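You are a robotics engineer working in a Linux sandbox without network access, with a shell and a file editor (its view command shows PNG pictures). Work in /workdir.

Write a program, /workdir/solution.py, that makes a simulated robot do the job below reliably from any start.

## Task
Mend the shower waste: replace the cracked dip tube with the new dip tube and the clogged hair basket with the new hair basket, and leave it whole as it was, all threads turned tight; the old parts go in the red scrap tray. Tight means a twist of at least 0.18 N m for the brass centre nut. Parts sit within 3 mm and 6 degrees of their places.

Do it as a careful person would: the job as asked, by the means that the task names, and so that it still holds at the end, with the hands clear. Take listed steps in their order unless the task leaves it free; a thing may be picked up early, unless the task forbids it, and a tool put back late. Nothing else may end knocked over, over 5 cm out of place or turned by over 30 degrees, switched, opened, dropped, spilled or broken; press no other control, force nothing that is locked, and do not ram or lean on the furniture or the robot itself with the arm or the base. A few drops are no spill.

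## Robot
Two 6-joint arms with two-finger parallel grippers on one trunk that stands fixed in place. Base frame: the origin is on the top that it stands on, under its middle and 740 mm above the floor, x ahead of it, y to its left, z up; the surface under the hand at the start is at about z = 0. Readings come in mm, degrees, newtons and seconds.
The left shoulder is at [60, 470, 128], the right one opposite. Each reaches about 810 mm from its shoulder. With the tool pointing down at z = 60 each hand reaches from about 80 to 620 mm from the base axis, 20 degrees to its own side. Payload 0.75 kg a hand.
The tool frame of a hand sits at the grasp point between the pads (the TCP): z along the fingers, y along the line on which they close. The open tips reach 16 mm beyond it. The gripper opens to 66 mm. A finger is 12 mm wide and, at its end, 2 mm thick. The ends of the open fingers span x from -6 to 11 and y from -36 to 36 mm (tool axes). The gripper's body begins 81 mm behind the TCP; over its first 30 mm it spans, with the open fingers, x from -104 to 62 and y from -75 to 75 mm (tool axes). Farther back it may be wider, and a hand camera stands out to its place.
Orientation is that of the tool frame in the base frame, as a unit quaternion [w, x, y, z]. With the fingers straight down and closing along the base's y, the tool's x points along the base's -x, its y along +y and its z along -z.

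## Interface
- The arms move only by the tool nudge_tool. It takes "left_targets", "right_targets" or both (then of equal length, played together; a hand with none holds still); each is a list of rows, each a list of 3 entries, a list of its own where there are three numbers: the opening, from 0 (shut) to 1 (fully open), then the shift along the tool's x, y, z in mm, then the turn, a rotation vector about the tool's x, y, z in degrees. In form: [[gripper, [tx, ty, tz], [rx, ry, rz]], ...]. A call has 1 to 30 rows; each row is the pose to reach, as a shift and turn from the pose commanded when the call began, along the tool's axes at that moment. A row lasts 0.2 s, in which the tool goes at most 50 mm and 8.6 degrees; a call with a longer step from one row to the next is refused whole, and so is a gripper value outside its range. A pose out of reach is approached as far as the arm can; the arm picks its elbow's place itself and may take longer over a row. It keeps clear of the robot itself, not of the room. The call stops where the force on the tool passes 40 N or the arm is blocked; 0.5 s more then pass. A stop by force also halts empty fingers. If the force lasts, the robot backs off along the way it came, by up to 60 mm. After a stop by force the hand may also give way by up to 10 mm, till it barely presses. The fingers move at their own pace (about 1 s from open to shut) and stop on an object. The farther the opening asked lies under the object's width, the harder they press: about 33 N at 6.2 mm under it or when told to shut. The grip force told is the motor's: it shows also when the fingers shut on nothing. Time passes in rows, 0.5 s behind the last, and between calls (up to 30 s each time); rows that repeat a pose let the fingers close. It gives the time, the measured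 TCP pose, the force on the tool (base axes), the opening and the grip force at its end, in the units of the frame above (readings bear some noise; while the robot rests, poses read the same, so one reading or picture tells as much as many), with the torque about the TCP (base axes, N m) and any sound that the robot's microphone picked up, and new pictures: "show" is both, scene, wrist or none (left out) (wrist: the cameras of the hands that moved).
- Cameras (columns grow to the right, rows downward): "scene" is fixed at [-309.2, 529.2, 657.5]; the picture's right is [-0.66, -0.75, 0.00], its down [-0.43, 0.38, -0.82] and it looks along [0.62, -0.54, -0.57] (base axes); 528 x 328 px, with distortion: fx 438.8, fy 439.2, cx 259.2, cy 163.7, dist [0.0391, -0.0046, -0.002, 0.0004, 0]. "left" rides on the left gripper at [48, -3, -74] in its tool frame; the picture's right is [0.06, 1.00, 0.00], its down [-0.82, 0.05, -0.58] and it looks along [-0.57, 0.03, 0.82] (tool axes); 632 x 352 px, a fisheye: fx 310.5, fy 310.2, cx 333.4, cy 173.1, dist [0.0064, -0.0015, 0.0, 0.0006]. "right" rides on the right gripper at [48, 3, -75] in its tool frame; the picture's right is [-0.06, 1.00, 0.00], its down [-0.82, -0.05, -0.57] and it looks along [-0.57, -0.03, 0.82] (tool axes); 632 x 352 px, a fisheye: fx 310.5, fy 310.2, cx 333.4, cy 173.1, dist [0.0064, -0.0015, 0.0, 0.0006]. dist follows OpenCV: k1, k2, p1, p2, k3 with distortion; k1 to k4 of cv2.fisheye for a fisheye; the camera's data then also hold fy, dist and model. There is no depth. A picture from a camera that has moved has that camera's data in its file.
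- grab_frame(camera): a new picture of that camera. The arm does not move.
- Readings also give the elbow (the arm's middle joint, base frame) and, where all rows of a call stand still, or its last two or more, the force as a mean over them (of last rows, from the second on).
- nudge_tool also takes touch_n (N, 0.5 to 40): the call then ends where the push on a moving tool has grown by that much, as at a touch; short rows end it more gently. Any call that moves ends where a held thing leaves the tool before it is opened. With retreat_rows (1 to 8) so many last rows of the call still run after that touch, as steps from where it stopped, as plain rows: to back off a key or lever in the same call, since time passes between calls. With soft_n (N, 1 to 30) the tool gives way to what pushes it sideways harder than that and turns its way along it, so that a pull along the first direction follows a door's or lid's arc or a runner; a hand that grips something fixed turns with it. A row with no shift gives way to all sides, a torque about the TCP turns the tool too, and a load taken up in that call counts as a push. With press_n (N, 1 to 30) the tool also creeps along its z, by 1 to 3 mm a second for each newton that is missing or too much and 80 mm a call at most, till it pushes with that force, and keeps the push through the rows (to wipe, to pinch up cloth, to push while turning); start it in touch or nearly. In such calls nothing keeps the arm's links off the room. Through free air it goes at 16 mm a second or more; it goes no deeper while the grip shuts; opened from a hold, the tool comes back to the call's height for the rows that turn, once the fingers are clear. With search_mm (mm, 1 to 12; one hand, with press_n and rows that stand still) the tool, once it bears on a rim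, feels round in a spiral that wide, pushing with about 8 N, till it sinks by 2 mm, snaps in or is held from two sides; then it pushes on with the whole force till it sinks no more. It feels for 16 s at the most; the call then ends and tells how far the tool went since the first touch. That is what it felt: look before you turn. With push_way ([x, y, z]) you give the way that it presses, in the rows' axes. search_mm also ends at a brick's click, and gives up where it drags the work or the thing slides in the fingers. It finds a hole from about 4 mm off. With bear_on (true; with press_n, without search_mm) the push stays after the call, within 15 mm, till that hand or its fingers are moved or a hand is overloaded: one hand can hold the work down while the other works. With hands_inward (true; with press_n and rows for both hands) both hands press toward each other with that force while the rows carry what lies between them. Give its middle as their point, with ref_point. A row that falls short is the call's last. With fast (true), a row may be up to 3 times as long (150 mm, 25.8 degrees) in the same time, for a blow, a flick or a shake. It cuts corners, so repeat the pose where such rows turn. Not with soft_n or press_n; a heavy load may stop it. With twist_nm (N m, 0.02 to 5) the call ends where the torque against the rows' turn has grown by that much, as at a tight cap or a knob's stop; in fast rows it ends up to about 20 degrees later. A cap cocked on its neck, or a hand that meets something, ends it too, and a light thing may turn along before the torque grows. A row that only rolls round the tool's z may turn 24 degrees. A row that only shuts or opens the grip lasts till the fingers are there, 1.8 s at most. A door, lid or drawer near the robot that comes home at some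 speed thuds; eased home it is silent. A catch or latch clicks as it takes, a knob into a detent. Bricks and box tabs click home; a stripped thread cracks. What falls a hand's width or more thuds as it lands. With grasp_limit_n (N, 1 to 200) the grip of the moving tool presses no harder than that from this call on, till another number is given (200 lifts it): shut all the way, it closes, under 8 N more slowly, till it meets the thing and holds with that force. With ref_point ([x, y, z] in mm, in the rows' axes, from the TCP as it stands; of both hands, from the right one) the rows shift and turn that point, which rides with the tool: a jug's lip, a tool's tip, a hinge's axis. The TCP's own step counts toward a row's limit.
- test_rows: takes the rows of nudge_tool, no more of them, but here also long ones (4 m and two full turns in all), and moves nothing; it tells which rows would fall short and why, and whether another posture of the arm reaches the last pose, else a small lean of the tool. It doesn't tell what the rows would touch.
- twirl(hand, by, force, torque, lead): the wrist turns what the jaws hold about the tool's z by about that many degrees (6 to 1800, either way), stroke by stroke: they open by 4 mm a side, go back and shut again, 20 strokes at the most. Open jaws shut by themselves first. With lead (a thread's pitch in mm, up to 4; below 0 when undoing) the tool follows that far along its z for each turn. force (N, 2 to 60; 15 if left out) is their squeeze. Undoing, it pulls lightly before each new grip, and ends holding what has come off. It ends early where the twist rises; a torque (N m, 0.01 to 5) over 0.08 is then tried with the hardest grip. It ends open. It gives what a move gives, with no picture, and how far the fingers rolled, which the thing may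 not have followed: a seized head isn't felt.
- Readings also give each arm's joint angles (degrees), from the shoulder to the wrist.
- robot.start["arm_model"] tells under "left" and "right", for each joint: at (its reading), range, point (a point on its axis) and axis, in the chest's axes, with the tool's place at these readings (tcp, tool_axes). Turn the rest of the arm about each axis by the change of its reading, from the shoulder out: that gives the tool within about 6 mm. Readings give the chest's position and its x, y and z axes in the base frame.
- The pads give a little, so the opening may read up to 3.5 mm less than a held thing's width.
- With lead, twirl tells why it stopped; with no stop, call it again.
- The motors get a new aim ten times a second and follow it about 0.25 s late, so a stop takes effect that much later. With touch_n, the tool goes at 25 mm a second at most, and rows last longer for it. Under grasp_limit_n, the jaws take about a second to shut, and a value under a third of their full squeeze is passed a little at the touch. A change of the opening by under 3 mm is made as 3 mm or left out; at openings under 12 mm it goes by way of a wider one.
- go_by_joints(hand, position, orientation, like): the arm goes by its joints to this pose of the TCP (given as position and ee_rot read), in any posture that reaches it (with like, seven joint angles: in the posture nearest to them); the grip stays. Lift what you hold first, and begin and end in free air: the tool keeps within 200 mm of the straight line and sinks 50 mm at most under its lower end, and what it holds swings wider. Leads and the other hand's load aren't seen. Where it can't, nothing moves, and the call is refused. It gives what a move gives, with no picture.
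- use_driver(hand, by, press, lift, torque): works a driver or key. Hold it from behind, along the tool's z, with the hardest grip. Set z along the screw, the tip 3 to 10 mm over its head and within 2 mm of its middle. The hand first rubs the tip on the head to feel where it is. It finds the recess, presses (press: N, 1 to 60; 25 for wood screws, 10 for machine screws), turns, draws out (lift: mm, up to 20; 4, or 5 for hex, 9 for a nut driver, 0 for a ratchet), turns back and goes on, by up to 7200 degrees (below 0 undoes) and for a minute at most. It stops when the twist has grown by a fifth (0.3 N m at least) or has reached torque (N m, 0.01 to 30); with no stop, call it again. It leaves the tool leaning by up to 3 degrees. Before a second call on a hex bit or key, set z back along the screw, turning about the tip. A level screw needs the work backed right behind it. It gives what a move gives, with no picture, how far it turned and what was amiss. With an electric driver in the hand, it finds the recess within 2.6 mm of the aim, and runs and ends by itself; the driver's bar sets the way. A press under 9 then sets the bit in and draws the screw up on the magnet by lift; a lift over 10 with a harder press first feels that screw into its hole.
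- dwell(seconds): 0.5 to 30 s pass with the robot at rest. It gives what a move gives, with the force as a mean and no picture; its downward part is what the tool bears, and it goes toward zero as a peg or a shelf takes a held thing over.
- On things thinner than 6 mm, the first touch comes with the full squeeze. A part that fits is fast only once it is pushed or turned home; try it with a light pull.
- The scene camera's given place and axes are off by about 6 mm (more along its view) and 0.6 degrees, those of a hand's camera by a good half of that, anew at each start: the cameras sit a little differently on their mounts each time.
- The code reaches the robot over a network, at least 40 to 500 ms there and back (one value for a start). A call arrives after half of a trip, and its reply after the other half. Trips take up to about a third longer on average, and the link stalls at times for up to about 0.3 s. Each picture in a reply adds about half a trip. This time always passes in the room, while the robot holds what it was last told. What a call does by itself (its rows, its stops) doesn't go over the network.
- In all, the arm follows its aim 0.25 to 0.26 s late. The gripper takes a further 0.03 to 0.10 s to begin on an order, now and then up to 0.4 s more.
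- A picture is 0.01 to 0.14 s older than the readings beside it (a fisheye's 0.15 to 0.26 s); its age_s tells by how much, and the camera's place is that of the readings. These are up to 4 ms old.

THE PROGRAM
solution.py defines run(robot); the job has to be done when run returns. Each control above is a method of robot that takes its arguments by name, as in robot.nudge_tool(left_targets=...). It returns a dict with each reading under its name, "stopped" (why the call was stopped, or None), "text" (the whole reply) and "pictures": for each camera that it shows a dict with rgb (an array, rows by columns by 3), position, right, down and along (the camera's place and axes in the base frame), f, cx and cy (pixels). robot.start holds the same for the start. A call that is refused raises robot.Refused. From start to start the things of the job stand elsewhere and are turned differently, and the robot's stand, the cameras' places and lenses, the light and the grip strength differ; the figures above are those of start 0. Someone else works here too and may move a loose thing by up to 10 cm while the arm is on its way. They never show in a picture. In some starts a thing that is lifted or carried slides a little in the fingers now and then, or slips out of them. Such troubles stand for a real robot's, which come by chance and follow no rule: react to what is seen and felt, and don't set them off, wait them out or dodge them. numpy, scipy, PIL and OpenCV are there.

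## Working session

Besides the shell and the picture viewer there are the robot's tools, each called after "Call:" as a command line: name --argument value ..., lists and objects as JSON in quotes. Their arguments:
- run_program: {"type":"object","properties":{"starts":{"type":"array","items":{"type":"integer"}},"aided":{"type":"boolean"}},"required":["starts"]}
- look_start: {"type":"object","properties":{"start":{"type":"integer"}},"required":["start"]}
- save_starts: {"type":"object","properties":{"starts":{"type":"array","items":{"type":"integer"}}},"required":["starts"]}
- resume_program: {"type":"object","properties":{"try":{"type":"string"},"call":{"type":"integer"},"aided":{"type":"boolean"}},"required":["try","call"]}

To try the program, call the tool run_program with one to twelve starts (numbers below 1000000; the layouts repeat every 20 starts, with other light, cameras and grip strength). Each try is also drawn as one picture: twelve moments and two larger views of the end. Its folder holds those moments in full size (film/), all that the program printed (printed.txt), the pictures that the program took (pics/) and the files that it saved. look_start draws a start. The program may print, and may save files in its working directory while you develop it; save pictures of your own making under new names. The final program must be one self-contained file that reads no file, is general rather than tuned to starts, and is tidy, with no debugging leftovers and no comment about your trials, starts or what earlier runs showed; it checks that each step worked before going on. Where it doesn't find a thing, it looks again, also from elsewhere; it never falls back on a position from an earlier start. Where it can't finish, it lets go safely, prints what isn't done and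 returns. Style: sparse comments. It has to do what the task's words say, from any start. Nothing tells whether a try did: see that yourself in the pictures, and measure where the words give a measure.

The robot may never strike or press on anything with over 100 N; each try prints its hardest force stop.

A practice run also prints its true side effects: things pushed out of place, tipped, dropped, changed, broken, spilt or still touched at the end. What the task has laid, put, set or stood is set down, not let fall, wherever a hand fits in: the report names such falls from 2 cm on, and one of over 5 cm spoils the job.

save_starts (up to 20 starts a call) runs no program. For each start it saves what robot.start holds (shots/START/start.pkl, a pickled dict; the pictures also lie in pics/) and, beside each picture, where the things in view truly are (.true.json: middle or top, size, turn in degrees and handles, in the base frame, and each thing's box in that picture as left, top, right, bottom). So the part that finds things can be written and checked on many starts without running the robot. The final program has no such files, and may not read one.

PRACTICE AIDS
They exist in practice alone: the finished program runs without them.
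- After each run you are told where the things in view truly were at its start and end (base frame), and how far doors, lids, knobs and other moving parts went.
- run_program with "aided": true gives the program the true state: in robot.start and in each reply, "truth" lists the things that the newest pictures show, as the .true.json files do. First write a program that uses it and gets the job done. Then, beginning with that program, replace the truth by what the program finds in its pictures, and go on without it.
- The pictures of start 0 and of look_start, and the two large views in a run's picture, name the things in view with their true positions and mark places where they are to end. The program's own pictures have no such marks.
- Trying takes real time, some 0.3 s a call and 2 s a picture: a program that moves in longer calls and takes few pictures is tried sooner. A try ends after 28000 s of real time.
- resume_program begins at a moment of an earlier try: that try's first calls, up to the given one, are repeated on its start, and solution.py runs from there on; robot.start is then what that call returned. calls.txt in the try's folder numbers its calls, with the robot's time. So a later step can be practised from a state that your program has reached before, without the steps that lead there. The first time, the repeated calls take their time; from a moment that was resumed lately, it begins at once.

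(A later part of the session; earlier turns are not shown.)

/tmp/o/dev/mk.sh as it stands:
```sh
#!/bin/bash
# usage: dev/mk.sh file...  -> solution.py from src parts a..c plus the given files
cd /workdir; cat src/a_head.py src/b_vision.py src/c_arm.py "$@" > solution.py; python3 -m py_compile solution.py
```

```bash
cd /workdir && wc -l src/*.py && cat src/d_job.py
```

```text
   69 src/a_head.py
  377 src/b_vision.py
  236 src/c_arm.py
  806 src/d_job.py
 1488 total


DEBUG = None #D
class Thing:
    """Something round to look for."""

    def __init__(self, name, shape, tint=None):
        self.name, self.shape, self.tint, self.pose = name, shape, tint, None

    def middle(self):
        return self.pose.at(self.shape.height / 2)

    def top(self):
        return np.r_[self.middle()[:2], self.shape.extent(self.pose)[1]]

    def seen_in(self, view, prior, spread, depth=5.0, lean=3.0, others=(), least=0.4):
        pose = view.fit(self.shape.all_round() if prior.tipped else self.shape, prior, spread, depth, lean, others)
        return pose if view.merit(self, pose) > least and angle(pose.axis, prior.axis) < 12 + lean else None


class Grasp:
    """The tool's pose in a part's own axes, the fingers' opening on the part and on their way to it,
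    their tilt, and the lean at which the part can be set down again. A rough grasp may turn the part as it shuts."""

    def __init__(self, position, axes, width, opening, tilt, lean=0, rough=False):
        self.position, self.axes, self.width, self.opening = position, axes, width, opening
        self.tilt, self.lean, self.rough = tilt, lean, rough

    def at(self, pose):
        axes = swing(UP, pose.axis)
        return pose.foot + axes @ self.position, axes @ self.axes

    def points(self, pose, width):
        position, axes = self.at(pose)
        return position + hand_points(width) @ axes.T

    def rise(self, shape, axes):
        """The lift with which the tips of a tool that is turned like this clear the part."""
        own = axes @ self.axes.T
        return max(22, shape.extent(Pose(-own @ self.position, own[:, 2]))[1] + 28) * UP


class Part(Thing):
    """A part of the waste.

    seat, entry: the height of its foot in the waste when it is home, and when it first meets the waste
    pinches: from its top's side and from its foot's side, each with the fingertips' height above its foot,
        the fingers' opening on it and on their way to it, and how far beside its axis they shut
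    steepest: the most that the fingers may tilt from the vertical
    """

    def __init__(self, name, shape, seat, entry, pinches, tint=None, steepest=57):
        super().__init__(name, shape, tint)
        self.seat, self.entry, self.pinches, self.steepest = seat, entry, pinches, steepest
        self.snags, self.misses, self.fallen = [], [], False

    def made_out(self, views, middle, others):
        """The pose, any way up, that suits all these views best, and its merit."""
        shape, best = self.shape.all_round(), (0.0, None)
        for guess in [guess for view in views for guess in view.guesses(self, middle, 22, 40, others)[:3]]:
            fits = [view.fit(shape, guess, 4, 5, 8, others) for view in views]
            merits = [view.merit(self, fit) * view.bare(shape, fit, others) for view, fit in zip(views, fits)]
            k = np.argmax(merits)
            if self.shape is NUT and sum(view.support(BOSS, fit) - view.support(BOSS, Pose(fit.at(17), -fit.axis))
                                         for view, fit in zip(views, fits)) < 0:
                fits[k] = Pose(fits[k].at(17), -fits[k].axis)
            best = max(best, (np.mean(merits), fits[k]), key=lambda entry: entry[0])
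            if DEBUG is not None: DEBUG.append((np.mean(merits), fits[k], merits)) #D
        return best

    def grasp(self, yaw, tilt=0, lean=None):
        axes, sin, cos = down(yaw, tilt), np.sin(np.radians(tilt)), np.cos(np.radians(tilt))
        tips, width, opening, aside = self.pinches[int(cos < 0)]
        position = (tips + np.copysign(6.1 * sin, cos) + 5.6 * cos) * UP - axes @ [0.3 if width < 30 else 2.5, aside, 11]
        return Grasp(position, axes, width, opening, tilt, self.lean(tilt) if lean is None else lean)

    def rough_grasps(self, yaw, tilt):
        """Take the part across its middle, whichever way it lies, with the pads' middles or edges; the angles are the room's."""
        axes = swing(UP, self.pose.axis).T @ down(yaw, tilt)
        width = round(np.ptp(self.shape.hull(Pose(0 * UP)) @ axes[:, 1]))
        return [Grasp(self.shape.height / 2 * UP - axes @ [x, 0, 12.5], axes, width, min(66, width + 8), tilt, rough=True)
                for x in (3.5, 0, 7)]

    @lru_cache(maxsize=None)
    def lean(self, tilt):
        """The least lean at which the part can be set down from a grasp of this tilt."""
        for lean in sorted(range(-175, 180, 5), key=abs):
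            pose = Pose(0 * UP, -down(0, lean)[:, 2])
            position, axes = self.grasp(0, tilt, lean).at(pose)
            if upheld(position - self.shape.extent(pose)[0] * UP, axes, self.steepest):
                return lean
        return 180


SURVEY = [(250, 110, 0), (140, 130, 0), (170, 280, 0), (70, 290, -85)]
LOOKOUTS = [(0, 0), (90, 180), (90, 90), (90, -90), (180, 135), (180, -135), (180, 45), (180, -45), (330, -135), (330, 135)]
HOME = np.array([150.0, 320.0, 220.0])
TIP = np.array([3.4, 0.0, 16.6])
CLEAR = 118.0  # height above everything on the table
STROKE, LOOSE = 200.0, 84.0  # degrees of one turn of the wrist; the nut's height at the thread's start
AJAR = 0.58
FEEL = [np.zeros(3)] * 3 + [r * heading(a) for r in (1.2, 2.2) for a in (0, 180, 90, 270)]


class Job:
    def __init__(self, robot):
        self.arms = self.left, self.right = Arm(robot, 'left'), Arm(robot, 'right')
        self.cover = Part('cover', COVER, 67, 74.5, [[34, 22.6, 42.6, 0], [6.5, 3, 15, 47.5]])
        self.nut = Part('nut', NUT, 76, 89, [[2.5, 25.5, 37.5, 0], [12, 25.5, 37.5, 0]], (0.05, 0.52))
        self.old_basket = Part('clogged basket', OLD_BASKET, 45, 89, [[23.5, 47.5, 66, 0], [28, 47.5, 66, 0]], (0.08, 0.29), 32)
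        self.old_tube = Part('cracked tube', TUBE, 18, 40.5, [[38.5, 47.5, 66, 0], [20, 47.5, 66, 0]], (0.03, 0.33), 32)
        self.new_tube = Part('new tube', TUBE, 18, 40.5, [[38.5, 47.5, 66, 0], [20, 47.5, 66, 0]], (0.0, 0.04))
        self.new_basket = Part('new basket', BASKET, 45, 89, [[22, 47, 66, 0], [28, 47, 66, 0]], (-0.3, -0.1))
        self.waste = Thing('waste', SHUT)
        self.stack = [self.old_tube, self.old_basket, self.nut, self.cover]
        self.parts = self.stack + [self.new_tube, self.new_basket]
        self.tray = self.room = self.worker = self.helper = None
        self.surveys, self.filled = 0, None

    def restack(self, stack):
        self.stack, self.waste.shape = stack, BODY
        for part in stack:
            self.waste.shape = self.waste.shape.carrying(part.shape, part.seat, part is self.cover)

    def unstack(self, part):
        self.restack([other for other in self.stack if other is not part])

    def loose(self, but):
        return [part for part in self.parts if part is not but and part not in self.stack]

    def could_lie(self, part, pose):
        """False for a pose in mid-air or in the place of another part."""
        middle, radius = pose.at(part.shape.height / 2), part.shape.radius
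        highest = 100 if self.waste.pose.offset(middle)[0] < BODY.radius + radius else 55
        return part.shape.extent(pose)[0] < highest and all(
            norm(middle - other.middle()) > min(radius, other.shape.radius) - 22 for other in self.loose(part))

    def overhang(self, points, height):
        """How far the points below that height have to go outward to pass the waste's flange."""
        return 78 - np.linalg.norm((points[points[:, 2] < height] - self.waste.pose.foot)[:, :2], axis=1).min(initial=78)

    # ---- getting about and looking

    def travel(self, arm, position, axes, grip=None):
        """Goes to a pose by way of a safe height; False if it is out of reach."""
        height = CLEAR + (norm(arm.hold.foot) - 12 if arm.load else 22)
        legs = [(position, axes, grip)]
        if norm((position - arm.position)[:2]) > 30 or angle(arm.axes[:, 0], axes[:, 0]) > 30:
            if position[2] < height - 8:
                legs.insert(0, (np.r_[position[:2], height], axes, grip))
            if arm.position[2] < height - 8:
                legs.insert(0, (np.r_[arm.position[:2], height], arm.axes, None))
        for leg in legs:
            if arm.move(*leg)['stopped']:
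                return False
        if norm(arm.position - position) > 12:
            arm.move(position, axes)
        return norm(arm.position - position) < 15

    def withdraw(self, arm):
        if norm(arm.position - HOME * [1, arm.side, 1]) > 30:
            self.travel(arm, HOME * [1, arm.side, 1], down(-40 * arm.side), 1.0)

    def use(self, arm):
        self.withdraw(self.left if arm is self.right else self.right)
        return arm

    def peek(self, arm, point, yaw, gap=45.0):
        """A picture with the point between the open fingers, gap ahead of them."""
        tilt = arm.slant(point + gap * UP - 20 * heading(arm.toward(point)))
        axes = down(arm.toward(point), tilt) if tilt > 12 else turn(-tilt * heading(arm.toward(point) + 90)) @ down(yaw)
        position = point + axes @ [gap / 3, 0, -gap]
        while self.overhang(position + hand_points(66) @ axes.T, 100):
            position += axes @ [3, 0, -9]
        self.travel(arm, position, axes, 1.0)
        return arm.look()

    def examine(self, arm, part, middle):
        """Measures from three sides how a part lies; gives the merit and the pose."""
        gap = max(55 + part.shape.radius / 2, 135 - middle[2] if self.waste.pose.offset(middle)[0] < 160 else 0)
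        views = [self.peek(arm, middle, arm.toward(middle) + swivel, gap) for swivel in (-55, 55, 0)]
        merit, pose = part.made_out(views, middle, [(self.waste.shape, self.waste.pose)])
        print('examined', round(merit, 2), pose and (pose.at(part.shape.height / 2), round(angle(pose.axis, UP)))); tr(arm, TRUE[part.name]) #D
        return (merit, pose) if pose and self.could_lie(part, pose) else (0.0, None)

    def search(self, arm, thing, best=(0.0, None)):
        """Looks for a thing from high up, at several places round where it last was."""
        last, others = np.r_[thing.pose.foot[:2], 50], [(self.waste.shape, self.waste.pose)]
        way, tried = arm.toward(last), [best[1].at(thing.shape.height / 2)] if best[0] > 0.42 else []
        for k, (radius, aside) in enumerate(LOOKOUTS):
            point = last + radius * heading(way + aside)
            point[0] = np.clip(point[0], 150 - abs(point[1]) / 1.2, 400)
            view = self.peek(arm, point, way, 180)
            if thing is self.cover and self.nut.seen_in(view, self.waste.pose.raised(self.nut.seat), 10, least=0.25):
                view.hide(BODY, self.waste.pose)  # the open waste looks much like the cover
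            guesses = [view.fit(thing.shape, Pose(point - 48 * UP), 170, 8, 4)]
            if thing is self.waste:
                if view.merit(thing, guesses[0]) > 0.5:
                    return Pose(guesses[0].foot)
                continue
            if view.merit(thing, guesses[0]) < 0.58:
                guesses += view.guesses(thing, point, 150, 45, others)[:5]
            guesses.sort(key=lambda pose: -view.merit(thing, pose))
            for guess in guesses:
                middle = guess.at(thing.shape.height / 2)
                if view.merit(thing, guess) > 0.35 and len(tried) < 2 * k + 2 and all(norm(middle - p) > 25 for p in tried):
                    tried.append(middle)
                    best = max(best, self.examine(arm, thing, middle), key=lambda entry: entry[0])
                if best[0] > max(0.42, 0.56 - 0.04 * k):
                    return best[1]
        raise Trouble(f'the {thing.name} was not found')

    def find(self, arm, thing, yaw):
        """Brings the hand over a thing and measures where it is."""
        for _ in range(4):
            view, last = self.peek(arm, thing.top(), yaw), thing.pose
            flat = thing in (self.waste, self.nut, self.cover)
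            pose = thing.seen_in(view, last if last.tipped else Pose(last.foot), 25, 3, 0.5 if flat else 3)
            thing.pose = pose or self.search(arm, thing)
            if pose and norm(pose.foot - last.foot) < 18:
                return view
        raise Trouble(f'the {thing.name} was not seen clearly')

    def follow_waste(self, view, spread, others=()):
        pose = self.waste.seen_in(view, self.waste.pose, spread, 2, 0.5, others)
        self.waste.pose = Pose((pose or self.waste.pose).foot)
        return pose

    def seated(self, view, part, height):
        """The part's height in the waste, if it stands there upright at about this height."""
        waste = self.waste.pose
        pose = part.seen_in(view, waste.raised(height), 4, 8, 4, [(BODY, waste)], 0.3)
        if pose and waste.offset(pose.at(part.shape.height))[0] < 2.5 and angle(pose.axis, waste.axis) < 5:
            return waste.offset(pose.foot)[1]
        return None

    def locate(self, arm, part):
        """Finds out where a part went that got away. On the waste's axis, the nut or the cover may be fast."""
        self.unstack(part)
        self.release(arm)
        part.pose, part.fallen = self.search(arm, part), True
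        if part in (self.nut, self.cover) and not part.pose.tipped and self.waste.pose.offset(part.pose.foot)[0] < 4:
            self.restack(self.stack + [part])

    def survey(self):
        shots, shift = [], min(40, 25 * self.surveys) * heading(150 * self.surveys)
        self.surveys += 1
        for arm in self.arms:
            for x, y, yaw in SURVEY:
                arm.move(shift + [x, y * arm.side, 250], down(yaw * arm.side))
                shots.append((arm, arm.look(), arm.joints))
        fits = [view.fit(SHUT, Pose([260, -20, 0]), 170, 15, 4) for _, view, _ in shots[0:2] + shots[4:6]]
        waste = max(fits, key=lambda p: p.score * min(1, p.seen / 0.7))
        if waste.score < 0.35:
            raise Retry('the waste was not found')
        for arm in self.arms:
            way = arm.toward(waste.foot)
            for swivel, least in ((0, 0), (-0.8 * way, 0), (0, 25)):
                tilt = max(least, arm.slant(waste.at(165) - 50 * heading(way)))
                axes = down(way, tilt) @ turn([0, 0, -swivel])
                arm.move(waste.at(100) + axes @ [35, 0, -75], axes)
                shots.append((arm, arm.look(), arm.joints))
            self.withdraw(arm)
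        sightings = []
        for arm, view, joints in shots:
            pose, (position, axes, _) = view.fit(SHUT, waste, 28, 15, 4), arm.kinematics(joints)
            if pose.score > 0.4 and pose.seen > 0.55:
                sightings.append((arm, joints, (pose.at(90) - position) @ axes, pose.axis @ axes))
        print('survey', round(waste.score, 2), [sum(s[0] is arm for s in sightings) for arm in self.arms]) #D
        if min(sum(arm is seer for seer, *_ in sightings) for arm in self.arms) < 3:
            raise Retry('the waste was not seen clearly')
        self.waste.pose = calibrate(self.arms, sightings)
< truncated lines 279-486 >
...9:
                        arm.settle(*arm.placing(waste.at(part.entry + 4) + shift, yaw), 0.6, 1.5, 4)
                if waste.offset(arm.held().foot)[1] > part.entry + 10:
                    break
                arm.move(*arm.placing(waste.at(max(part.entry - 7, part.seat)) + shift, yaw))
                print('peck', shift, '%.1f' % waste.offset(arm.held().foot)[1], arm.reply[arm.name + '_force']) #D
                if waste.offset(arm.held().foot)[1] < part.entry - 2.8:
                    return
                arm.move(*arm.placing(waste.at(part.entry + 7) + shift, yaw))
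        self.park(arm, yaw)
        self.find(arm, self.waste, yaw)
        raise Retry(f'the {part.name} did not go in')

    def press_home(self, arm, height, yaw, forces):
        waste = self.waste.pose
        for step in np.arange(waste.offset(arm.held().foot)[1] - 15, height + 4, -15):
            arm.move(*arm.placing(waste.at(step), yaw))
        for force in forces:
            arm.move(*arm.placing(waste.at(height), yaw), force=-force * UP)
            print('press', force, '%.1f' % waste.offset(arm.held().foot)[1]) #D
            if waste.offset(arm.held().foot)[1] < height + 1.5:
                break

    def leave_seated(self, arm, part, yaw, within):
        self.release(arm)
        self.restack(self.stack + [part])
        part.pose = self.waste.pose.raised(part.seat)
        height = self.seated(self.find(arm, self.waste, yaw), part, part.seat)
        print(part.name, 'seated', height); tr(arm, 'new', 'cover', 'nut', 'body') #D
        if height is None or height > part.seat + within:
            raise Lost(arm, part)

    # ---- the cover

    def hold_down(self, arm):
        """Sets the shut fingertips, coming in low, on the ledge between the cover and the flange's edge."""
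        way = arm.toward(self.waste.pose.foot)
        inward, axes, radius = heading(way), down(way, 55) @ turn([0, 0, -90 * arm.side]), 58.5
        spot = self.waste.pose.at(100) - radius * inward
        arm.move(spot - 130 * inward + 106 * UP, down(way + 90 * arm.side), grip=1.0)
        arm.move(spot - 50 * axes[:, 2], axes)
        pose = self.waste.seen_in(arm.look(), self.waste.pose, 14, 6, 1.5, least=0.3)
        arm.rest(0.0)
        for _ in range(4 if pose else 0):
            spot = pose.at(75.5) - radius * inward - axes @ TIP
            arm.settle(spot + 7 * UP, axes, 0.8, 2.5, 4)
            arm.move(spot, axes, force=-2 * UP)
            pose = self.waste.seen_in(arm.look(), pose, 6, 3, 1.5, least=0.3) or pose
            beside, height = pose.offset(arm.position + arm.axes @ TIP)
            print('ledge %.1f %.1f' % (beside, height)) #D
            if 58.3 < beside < 61.2 and abs(height - 75) < 2.5:
                return arm.position, axes
            radius += np.clip(59.7 - beside, -2, 2) * 0.7
            arm.move(spot + 8 * UP - 3 * inward, axes)
        raise Retry('the waste could not be held down')

    def let_up(self, arm):
        way = arm.toward(self.waste.pose.foot)
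        arm.move(arm.position + 8 * UP - 45 * arm.axes[:, 2])
        arm.move(self.waste.pose.at(206) - 190 * heading(way), down(way + 90 * arm.side), grip=1.0)
        self.withdraw(arm)

    def cover_yaw(self):
        """The fingers close in line with the helper's, so that the waste cannot tip toward them."""
        return self.helper.toward(self.waste.pose.foot) + 70 * self.helper.side

    def pull_cover(self, arm, helper, yaw):
        part, ledge = self.cover, self.hold_down(helper)
        push = 0.25 * heading(helper.toward(self.waste.pose.foot)) - UP
        self.find(arm, self.waste, yaw)
        part.pose = self.waste.pose.raised(part.seat)
        self.take(arm, part, part.grasp(yaw))
        position, axes = arm.position, arm.axes
        for force in range(6, 36, 4):
            if force != 10:
                helper.move(*ledge, force=max(10, force - 4) * push)
            popped = 'pop' in arm.move(position, axes, force=force * UP)['text']
            print('pull', force, arm.position - position, helper.position - ledge[0]) #D
            if popped or arm.position[2] > position[2] + 9:
                arm.move(position + 32 * UP, axes)
                break
            if helper.read(arm.reply) and helper.position[2] < ledge[0][2] - 5:
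                break
        helper.read(arm.reply)
        if arm.position[2] < position[2] + 25 or norm(helper.position - ledge[0]) > 6:
            arm.move(position, axes, force=-2 * UP)
            self.release(arm)
            raise Retry('the cover did not come off')
        self.unstack(part)

    def open_cover(self):
        arm, yaw = self.use(self.worker), self.cover_yaw()
        if self.cover in self.stack:
            self.find(arm, self.waste, yaw)
            arm.move(arm.position + 30 * UP - 30 * heading(arm.toward(arm.position)))
            try:
                self.pull_cover(arm, self.helper, yaw)
            finally:
                self.let_up(self.helper)
        else:
            self.fetch(arm, self.cover, yaw)
        self.park(arm, yaw)

    def close_cover(self):
        arm, part, yaw = self.use(self.worker), self.cover, self.cover_yaw()
        self.find(arm, self.waste, yaw)
        if part in self.stack:
            part.pose = self.waste.pose.raised(part.seat + 1)
            self.take(arm, part, part.grasp(yaw))
            self.unstack(part)
        else:
            self.fetch(arm, part, yaw)
            self.insert(arm, part, yaw)
        for force in range(4, 36, 5):
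            heard = arm.move(*arm.placing(self.waste.pose.at(part.seat), yaw), force=-force * UP)['text']
            print('push', force, '%.1f' % self.waste.pose.offset(arm.held().foot)[1], arm.reply[arm.name + '_force']) #D
            if 'snap' in heard or arm.reply['stopped']:
                break
        self.leave_seated(arm, part, yaw, 1.5 if 'snap' in heard else 0.7)

    # ---- the nut

    def nut_yaw(self):
        return 0.35 * self.worker.toward(self.waste.pose.foot)

    def centre_on_nut(self, arm, height, yaw):
        """Measures the nut between the open fingers and corrects their place; gives its height, if it is seen."""
        view = arm.look()
        self.follow_waste(view, 6)
        seen = self.seated(view, self.nut, height)
        position, axes = self.nut.grasp(yaw).at(self.waste.pose.raised(max(self.nut.seat + 0.5, seen or height)))
        if norm(arm.position - position) > 1.5:
            arm.settle(position, axes, 1.0, 1.0, 4)
        return seen

    def grip_nut(self, arm, height, yaw, press):
        """Turns the open fingers to yaw, shuts them on the nut and bears down, so that the waste stays put."""
        arm.move(force=0 * UP)
        arm.roll(bearing(-arm.axes[:, 0]) - yaw, AJAR)
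        seen = self.centre_on_nut(arm, height, yaw)
        arm.rest(0.0)
        arm.move(force=-press * UP)
        return seen

    def undo_nut(self):
        arm, part, yaw = self.use(self.worker), self.nut, self.nut_yaw()
        if part not in self.stack:
            self.fetch(arm, part, yaw)
            return self.park(arm, yaw)
        start = yaw - STROKE / 2
        height = self.seated(self.find(arm, self.waste, yaw), part, part.seat + 3) or part.seat
        self.travel(arm, *part.grasp(start).at(self.waste.pose.raised(height + 20)), AJAR)
        height = self.centre_on_nut(arm, height, start) or height
        self.grip_nut(arm, height, start, 12 if height < part.seat + 4 else 0)
        arm.roll(-45, step=5)
        arm.move(force=0 * UP)
        arm.roll(45 - STROKE)
        for _ in range(9):
            arm.roll(STROKE, AJAR)
            height = min(LOOSE, height + 2)
            height = self.centre_on_nut(arm, height, start) or height
            print('%.1f' % height, end=' ') #D
            arm.roll(-STROKE, 0.0)
            for _ in range(2):
                arm.roll(STROKE, AJAR)
                arm.roll(-STROKE, 0.0)
            if height > LOOSE - 1.2:
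                arm.load, arm.grasp = part, part.grasp(yaw)
                arm.keep(self.waste.pose.raised(LOOSE))
                if self.lift_out(arm, part):
                    return self.park(arm, yaw)
                print('nut still on') #D
                arm.load = None
                arm.move(force=0 * UP)
        self.release(arm)
        raise Retry('the nut did not come off')

    def run_nut_down(self, arm, start):
        """Turns the nut until it meets its seat; gives the twist that the wrist reads while the nut runs free."""
        height, drags = LOOSE, []
        for stroke in range(20):
            height = self.grip_nut(arm, height - 0.6, start, 6) or height - 0.7
            near = height < self.nut.seat + 1.3
            print('%.1f' % height, end=' ') #D
            if stroke > 5 and height > LOOSE - 1.5:
                break
            if not arm.roll(STROKE, step=7 if near else 20, twist_nm=0.1 if near else 0.2)['stopped']:
                drags.append(arm.twist())
            elif near:
                return np.median(drags)
        self.release(arm)
        raise Retry('the nut did not run down')

    def do_up_nut(self):
        arm, part, yaw = self.use(self.worker), self.nut, self.nut_yaw()
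        if part in self.stack:
            self.undo_nut()
        self.fetch(arm, part, yaw)
        self.insert(arm, part, yaw)
        self.press_home(arm, LOOSE, yaw, (3,))
        arm.load = None
        self.restack(self.stack + [part])
        if angle(arm.axes[:, 2], -UP) > 3:
            arm.rest(AJAR)
            arm.move(*part.grasp(yaw).at(self.waste.pose.raised(LOOSE)))
        drag = self.run_nut_down(arm, yaw + STROKE / 2)
        for enough in (0.33, 0.3, 0.27, 0.24, 0.22):
            self.grip_nut(arm, part.seat, yaw + 20, 6)
            twists = [0]
            while len(twists) < 15 and min(twists[-2:]) < 0.33:
                arm.roll(3)
                twists.append(arm.twist() - drag)
            print('twists', np.round(np.array(twists) * 100).astype(int)) #D
            if np.convolve(twists, [0.5, 0.5]).max() >= enough:
                return self.release(arm)
        self.release(arm)
        raise Trouble('the nut did not get tight')

    # ---- the tube and the basket

    def tray_place(self, part):
        """Where a part lies along and across the tray, or None if it does not lie in it."""
        place = ((part.middle() - self.tray[0]) @ turn(self.tray[1] * UP))[:2]
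        return place if (abs(place) < [105, 85]).all() and part.shape.extent(part.pose)[0] < 12 else None

    def lay_in_tray(self, arm, part):
        """The held part hides much of the tray, so it is seen from one side and, if need be, from the other as well."""
        places, views = np.array([(along, across) for across in (0, 35, -35) for along in (-50, 50)]), []
        if self.filled is not None:
            places = sorted(places, key=lambda place: -min(95, norm(place - self.filled)))
        for attempt in range(6):
            place = np.r_[places[attempt // 2], 0]
            spot = self.tray[0] + turn(self.tray[1] * UP) @ place
            yaw = arm.toward(spot)
            aside = 2.4 * part.shape.radius * (-1) ** attempt * heading(yaw - 90)
            self.travel(arm, *arm.placing(spot + (CLEAR + 12 * attempt) * UP + aside - 40 * heading(yaw), yaw))
            views.append(self.check_load(arm))
            views[-1].hide(part.shape, arm.held())
            tray = find_tray(views[-2:], self.tray)
            print('tray', self.tray, tray) #D
            if tray:
                self.tray, seen = tray, tray[0] + turn(tray[1] * UP) @ place
                if norm(seen - spot) < 25 and self.set_down(arm, seen, yaw):
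                    return
        self.park(arm, yaw)

    def scrap(self, part):
        arm = self.use(self.right)
        if part in self.stack:
            yaw = arm.toward(self.waste.pose.foot)
            self.find(arm, self.waste, yaw)
            part.pose = self.waste.pose.raised(part.seat)
            self.take(arm, part, part.grasp(yaw, arm.slant(self.waste.pose.at(CLEAR + 40))))
            if not self.lift_out(arm, part):
                self.release(arm)
                part.pinches[0][0] += 1
                raise Retry(f'the {part.name} is stuck')
        elif part.fallen or self.tray_place(part) is None:
            self.pick_up(arm, part, arm.toward(part.pose.foot))
            part.fallen = False
        if arm.load:
            self.lay_in_tray(arm, part)
        view = self.peek(arm, part.top(), arm.toward(part.pose.foot), 150)
        self.tray = find_tray([view], self.tray) or self.tray
        if not part.seen_in(view, part.pose, 15):
            part.pose = self.search(arm, part)
        if self.tray_place(part) is None:
            raise Retry(f'the {part.name} is not in the tray')
        self.filled = self.tray_place(part)

    def fit_spare(self, part):
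        arm = self.use(self.left)
        self.fetch(arm, part, arm.toward(part.pose.foot), arm.slant(self.waste.pose.at(CLEAR + 40)))
        yaw = arm.toward(self.waste.pose.foot)
        self.insert(arm, part, yaw)
        self.press_home(arm, part.seat, yaw, (3, 8, 14))
        self.leave_seated(arm, part, yaw, 4)

    # ---- the whole job

    def steps(self):
        return [('find the parts', self.survey),
                ('take off the cover', self.open_cover),
                ('undo the nut', self.undo_nut),
                ('scrap the clogged basket', lambda: self.scrap(self.old_basket)),
                ('scrap the cracked tube', lambda: self.scrap(self.old_tube)),
                ('fit the new tube', lambda: self.fit_spare(self.new_tube)),
                ('fit the new basket', lambda: self.fit_spare(self.new_basket)),
                ('tighten the nut', self.do_up_nut),
                ('put on the cover', self.close_cover)]

    def attempt(self, step):
        for _ in range(8):
            try:
                return step()
            except Retry as retry:
                reason = str(retry)
            except Lost as lost:
                arm, part = lost.args
                reason = f'the {part.name} got away'
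                self.locate(arm, part)
            print(f'Again: {reason}.')
        raise Trouble(reason)

    def leave(self):
        for arm in sorted(self.arms, key=lambda arm: arm.load is not None):
            with suppress(Trouble, Lost):
                if arm.load:
                    self.park(arm, bearing(-arm.axes[:, 0]))
            with suppress(Lost):
                if arm.load:
                    arm.lower(arm.position * [1, 1, 0], arm.axes)
            if not arm.grip:
                self.release(arm)
            self.withdraw(arm)


def run(robot):
    job = Job(robot)
    steps = job.steps()
    try:
        while steps:
            job.attempt(steps[0][1])
            steps.pop(0)
    except Exception as trouble:
        print(f'Stopped, as {trouble}. Not done: {", ".join(name for name, _ in steps)}.')
    job.leave()
```

```bash
cd /workdir && cat dev/stress.sh dev/final.sh dev/b.sh && ls dev && ls runs | tail -30
```

```text
#!/bin/bash
# stress build; it needs the dev files
cd /workdir; cat > /tmp/extra.py <<X
for _f in ('log', 'slip', 'relost'): exec(open('/workdir/dev/%s.py' % _f).read())
$1
X
dev/mk.sh src/d_job.py /tmp/extra.py
#!/bin/bash
# clean build without the marked debug lines
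cd /workdir; cat src/a_head.py src/b_vision.py src/c_arm.py src/d_job.py | grep -v '#D$' > solution.py; python3 -m py_compile solution.py
#!/bin/bash
# dev build: dev/b.sh ["python line to append"]
cd /workdir; echo "$1" > /tmp/extra.py; dev/mk.sh src/d_job.py dev/log.py /tmp/extra.py
allnear.sh
allwide.sh
b.sh
base.py
cam.py
cases.pkl
crop.py
drops.pkl
drops.py
e1.py
e10.py
e11.py
e12.py
e13.py
e14.py
e15.py
e16.py
e17.py
e18.py
e19.py
e2.py
e20.py
e21.py
e22.py
e23.py
e3.py
e4.py
e5.py
e6.py
e7.py
e8.py
e9.py
edit.py
final.sh
fing.py
geo.py
ins.py
kin.py
lastpics.py
log.py
ls.py
mk.sh
mkcases.py
mkdrops.py
mktray.py
mont.py
nasty.py
relost.py
show.py
slip.py
stress.sh
strip.py
t_any.py
t_boss.py
t_case.py
t_ground.py
t_nut.py
t_room.py
t_room2.py
t_tight.py
t_tray.py
t_tray2.py
t_tray3.py
t_tube.py
tipped.pkl
trays.pkl
vis.py
063_start251
063_start252
063_start254
063_start255
063_start256
063_start257
063_start313
064_start120
064_start121
064_start123
064_start124
064_start125
064_start127
064_start130
064_start132
064_start133
064_start135
064_start137
064_start138
065_start133
066_start140
066_start141
066_start142
066_start143
066_start146
066_start148
066_start149
066_start151
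066_start154
066_start156
```

```bash
cd /workdir && sed -n 275,490p src/d_job.py
```

```text
            view.eye, view.axes = position + axes @ arm.eye, axes @ arm.gaze
        views = [view for _, view, _ in shots]
        self.tray = find_tray(views[4:8])
        if not self.tray:
            raise Retry('the red tray was not found')
        for part in (self.new_tube, self.new_basket):
            poses = [part.seen_in(view, Pose([280, 230, 5]), 170, least=0.5) for view in views[:3]]
            part.pose = max(filter(None, poses), key=lambda p: p.score * p.seen, default=Pose([280, 230, 5]))
        self.worker, self.helper = sorted(self.arms, key=lambda arm: norm(self.waste.pose.foot - arm.shoulder))
        self.room = np.maximum(*[self.map_room(arm, shift) for arm in (self.helper, self.worker)])
        if np.isinf(self.parking(self.worker, self.cover).min()):
            raise Retry('no free place was found on the table')

    def map_room(self, arm, shift):
        views = []
        for x, tilt in ((-20, -20), (20, 0), (120, 0)):
            arm.move(shift + [x, 235 * arm.side, 250], down(0, tilt))
            views.append(arm.look())
        return find_room(views)

    # ---- handling

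    def clearance(self, part, grasp, position, axes, others=()):
        """How far the hand keeps from all but this part while it comes down and its fingers open and shut."""
        points = position + np.vstack([hand_points(width) for width in (grasp.opening, grasp.width + 6)]) @ axes.T
        points = np.vstack([points, points + grasp.rise(part.shape, axes)])
        others = [*others, (POST, Pose(0 * UP))] + [(thing.shape, thing.pose) for thing in [self.waste] + self.loose(part)]
        wall = (abs((points - self.tray[0]) @ turn(self.tray[1] * UP))[:, :2] - [118, 98]).max(1)
        return min(np.maximum(abs(wall) - 6, points[:, 2] - 28).min(), *(shape.gap(pose, points) for shape, pose in others))

    def choose_grasp(self, arm, part, yaw, tilt, others):
        """The grasp nearest to this yaw and tilt that keeps the hand clear and brings a tipped part most nearly upright."""
        pose, options = part.pose, []
        ways, floor = (bearing(pose.axis) if pose.tipped else yaw) + np.arange(0, 360, 15), min(5, part.shape.extent(pose)[0])
        grasps = [part.grasp(way, slope) for way in ways for slope in range(tilt - 180, tilt + 180, 5)]
        if pose.tipped and part.shape.radius < 30 and (part.misses or self.waste.pose.offset(part.middle())[0] < 110):
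            grasps += [grasp for way in ways for slope in range(-50, 51, 10) for grasp in part.rough_grasps(way, slope)]
        for grasp in grasps:
            position, axes = grasp.at(pose)
            swivel = angle(axes[:, 1], heading(yaw + 90))
            if swivel < 165 and upheld(position, axes, max(tilt + 1, part.steepest)):
                points = grasp.points(pose, grasp.width + 4)
                if part.shape.gap(pose, points) > 0.5 and points[:, 2].min() > floor:
                    cost = 12 + grasp.width / 5 if grasp.rough else (abs(grasp.tilt - tilt) + abs(grasp.lean)) / 6
                    cost += angle(axes[:, 2], -UP) / 8 + swivel / 100
                    cost += 10 * sum(norm(turn_of(axes @ missed.T)) < 40 for missed in part.misses)
                    room = self.clearance(part, grasp, position, axes, others)
                    options.append((cost - 2 * min(5, room) - 8 * min(1, room), grasp))
        for cost, grasp in sorted(options, key=lambda option: option[0]):
            if arm.manages(*grasp.at(pose)):
                print('grip', 'rough' * grasp.rough, 'cost %.1f yaw %.0f slope %d lean %d width %d tool %.0f room %.1f' % (cost, bearing(-grasp.at(pose)[1][:, 0]) - yaw, grasp.tilt, grasp.lean, grasp.width, angle(grasp.at(pose)[1][:, 2], -UP), self.clearance(part, grasp, *grasp.at(pose), others))) #D
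                return grasp
        raise Retry(f'the {part.name} lies where it cannot be gripped')

    def take(self, arm, part, grasp, outward=0 * UP):
        """Shuts the fingers on a part that was just seen; they come down that far outward of it."""
        position, axes = grasp.at(part.pose)
        rise = grasp.rise(part.shape, axes)
        there = self.travel(arm, position + rise + outward + 60 * part.fallen * UP, axes, grasp.opening / 66)
        if there and part.fallen:
            there = arm.lower(position + rise + outward, axes)
            part.pose = Pose((part.seen_in(arm.look(), part.pose, 10, 5, 1.5) or part.pose).foot, part.pose.axis)
        for _ in range(3 * there):
            position = grasp.at(part.pose)[0]
            arm.settle(position + rise, axes, 0.8 if part.fallen else 1.5, 4, 3)
            if not arm.lower(position, axes):
                part.snags += [Pose(arm.position + arm.axes @ (TIP + [0, side * arm.width / 2, 0])) for side in (1, -1)]
                break
            arm.settle(position, axes, 1.0, 1.0, 3)
            pose = part.seen_in(arm.look(), part.pose, 6, 2, 1.5, least=0.3)
            if pose is None:
                break
            part.pose = Pose(pose.foot, part.pose.axis)
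            miss = grasp.at(part.pose)[0] - arm.position
            if norm(miss[:2]) < 2.5 and abs(miss[2]) < 2:
                arm.keep(part.pose)
                arm.hold.foot[1] = -grasp.position @ grasp.axes[:, 1]
                arm.rest(0.0)
                if (8 if grasp.rough else grasp.width - 4) < arm.width < grasp.width + 4:
                    grasp.width = min(grasp.width, arm.width + 4)
                    arm.load, arm.grasp, part.snags, part.misses = part, grasp, [], []
                    return
                break
        part.misses.append(axes)
        self.release(arm)
        raise Retry(f'the {part.name} could not be gripped')

    def pick_up(self, arm, part, yaw, tilt=0):
        """Lifts a loose part however it lies; False if the grasp had to be a crooked one."""
        if len(part.misses) % 4 == 3:
            part.pose = self.search(arm, part, (0.5, part.pose))
        view = self.find(arm, part, yaw)
        stand = view.fit(STAND, Pose(part.pose.foot * [1, 1, 0]), 80, 1, 0.5)
        others = [(SNAG, snag) for snag in part.snags if self.waste.pose.offset(snag.foot)[0] > BODY.radius]
        others += [(STAND, stand)] * (stand.score > 0.42)
        if self.waste.pose.offset(part.middle())[0] < 100:
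            self.follow_waste(view, 12, [(part.shape, part.pose)])
        tilt = max(tilt, arm.slant(part.pose.foot * [1, 1, 0] + (CLEAR + 40) * UP))
        grasp = self.choose_grasp(arm, part, yaw, tilt, others)
        points = np.vstack([grasp.points(part.pose, grasp.opening), part.shape.hull(part.pose)])
        beside = (part.middle() - self.waste.pose.foot) * [1, 1, 0]
        outward = self.overhang(points, 68) * unit(beside) if norm(beside) > 52 else 0 * UP
        self.take(arm, part, grasp, outward)
        arm.move(arm.position + 20 * UP + outward)
        arm.move(arm.position + 30 * UP)
        return not grasp.rough and -10 <= grasp.tilt - tilt <= 15

    def fetch(self, arm, part, yaw, tilt=0):
        """Gets a loose part upright into the fingers; a tipped one is first stood up on the table."""
        for _ in range(5):
            if self.pick_up(arm, part, yaw, tilt):
                return
            self.park(arm, yaw)
            merit, pose = self.examine(arm, part, part.middle())
            part.pose = pose if merit > 0.53 else self.search(arm, part, (merit, pose))
        raise Trouble(f'the {part.name} could not be stood up')

    def release(self, arm):
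        arm.load = None
        arm.move(force=0 * UP)
        arm.rest(arm.grip or min(1.0, (arm.width + 14) / 66))
        arm.move(arm.position - 35 * arm.axes[:, 2])

    def check_load(self, arm):
        """Measures how the part lies in the fingers."""
        view = arm.look()
        pose = arm.load.seen_in(view, arm.held(), 5, 4, 3, least=0.3) or arm.load.seen_in(view, arm.held(), 15, 15, 15, least=0.35)
        if pose:
            arm.keep(pose)
        return view

    def see_waste(self, arm):
        """Measures the held part and the waste under it in one picture."""
        return self.follow_waste(self.check_load(arm), 10, [(arm.load.shape, arm.held())])

    def lift_out(self, arm, part):
        """Draws the held part out of the waste; False if what lies under it comes along."""
        position, axes = arm.position, arm.axes
        arm.settle(position + 12 * UP, axes, 3, 2.5, 3)
        under, pose = (self.old_tube, self.waste.pose.raised(18)) if part is self.old_basket else (self.waste, self.waste.pose)
        seen = under.seen_in(self.check_load(arm), pose.raised(4), 8, 10, 4, [(part.shape, arm.held())])
        print('lift', arm.position - position, seen and seen.foot - pose.foot) #D
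        if arm.position[2] < position[2] + 7 or seen and seen.foot[2] > pose.foot[2] + 5:
            arm.move(position, axes, force=-2 * UP)
            return False
        self.unstack(part)
        for height in range(25, int(part.entry - part.seat) + 30, 20):
            arm.move(position + height * UP, axes)
        return True

    def set_down(self, arm, spot, yaw):
        """Lays the held part there; False if it meets something on the way down."""
        if not self.travel(arm, *arm.placing(spot + 60 * UP, yaw)):
            return False
        self.check_load(arm)
        if not arm.lower(*arm.placing(spot + 7 * UP, yaw)):
            arm.move(*arm.placing(spot + 80 * UP, yaw))
            return False
        arm.move(*arm.placing(spot, yaw), force=-3 * UP)
        pose = arm.held()
        arm.load.pose = pose if angle(pose.axis, UP) > 15 else Pose(np.r_[pose.foot[:2], spot[2]])
        self.release(arm)
        return True

    def parking(self, arm, part):
        """What it costs to stand the part on each cell; the bare table between the arm's foot and the post is best."""
        room = np.minimum(self.room, distance(self.waste.pose.foot) - BODY.radius)
        for other in self.loose(part):
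            room = np.minimum(room, distance(other.middle()) - other.shape.radius)
        cost = distance(np.array([70, 200 * arm.side])) + 10 * np.maximum(0, max(part.shape.radius + 20, 45) - room)
        cost[(distance(0 * UP) < 150) | (abs(distance(arm.shoulder) - 350) > 125) | (room < part.shape.radius + 5)] = np.inf
        return cost

    def park(self, arm, yaw):
        part, cost = arm.load, self.parking(arm, arm.load)
        while np.isfinite(cost.min()):
            spot = np.r_[CELLS.reshape(-1, 2)[cost.argmin()], 0]
            ways = [way for way in yaw + np.array([0, 40, -40, 80, -80])
                    if self.clearance(part, arm.grasp, *arm.placing(spot, way)) > 5 and arm.manages(*arm.placing(spot, way))]
            print('spot', spot, self.room.flat[cost.argmin()], np.array(ways) - yaw) #D
            if ways and self.set_down(arm, spot, ways[0]):
                return
            cost[distance(spot) < (60 if ways else 25)] = np.inf
        raise Trouble(f'there is no room for the {part.name}')

    def waste_is_there(self, arm, yaw):
        """A wide part hides the waste from above, so it is then seen from the side."""
        part, waste = arm.load, self.waste.pose
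        if part.shape.radius < 30:
            return self.travel(arm, *arm.placing(waste.at(CLEAR - 8), yaw)) and self.see_waste(arm)
        way = arm.toward(waste.foot)
        self.travel(arm, *arm.placing(waste.at(CLEAR) - 165 * heading(way), way + 95 * arm.side))
        view = self.check_load(arm)
        view.hide(part.shape, arm.held())
        pose = self.waste.seen_in(view, waste, 14, 3, 0.5, least=0.22)
        print('sight', pose and (pose.foot - waste.foot, round(pose.score, 2), round(pose.seen, 2))) #D
        return pose and norm(pose.foot - waste.foot) < 12 and self.travel(arm, *arm.placing(waste.at(CLEAR - 8), yaw))

    def insert(self, arm, part, yaw):
        """Sets the held part into the waste; where it lands on the rim, it is lifted and tried again."""
        if self.waste_is_there(arm, yaw) and arm.lower(*arm.placing(self.waste.pose.at(max(part.entry + 14, 68)), yaw)):
            for shift in FEEL:
                for first in (True, False):
                    self.see_waste(arm)
                    waste = self.waste.pose
                    if first or norm((arm.held().foot - waste.foot - shift)[:2]) > 0.9:
                        arm.settle(*arm.placing(waste.at(part.entry + 4) + shift, yaw), 0.6, 1.5, 4)
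                if waste.offset(arm.held().foot)[1] > part.entry + 10:
                    break
                arm.move(*arm.placing(waste.at(max(part.entry - 7, part.seat)) + shift, yaw))
                print('peck', shift, '%.1f' % waste.offset(arm.held().foot)[1], arm.reply[arm.name + '_force']) #D
                if waste.offset(arm.held().foot)[1] < part.entry - 2.8:
                    return
                arm.move(*arm.placing(waste.at(part.entry + 7) + shift, yaw))
        self.park(arm, yaw)
        self.find(arm, self.waste, yaw)
```

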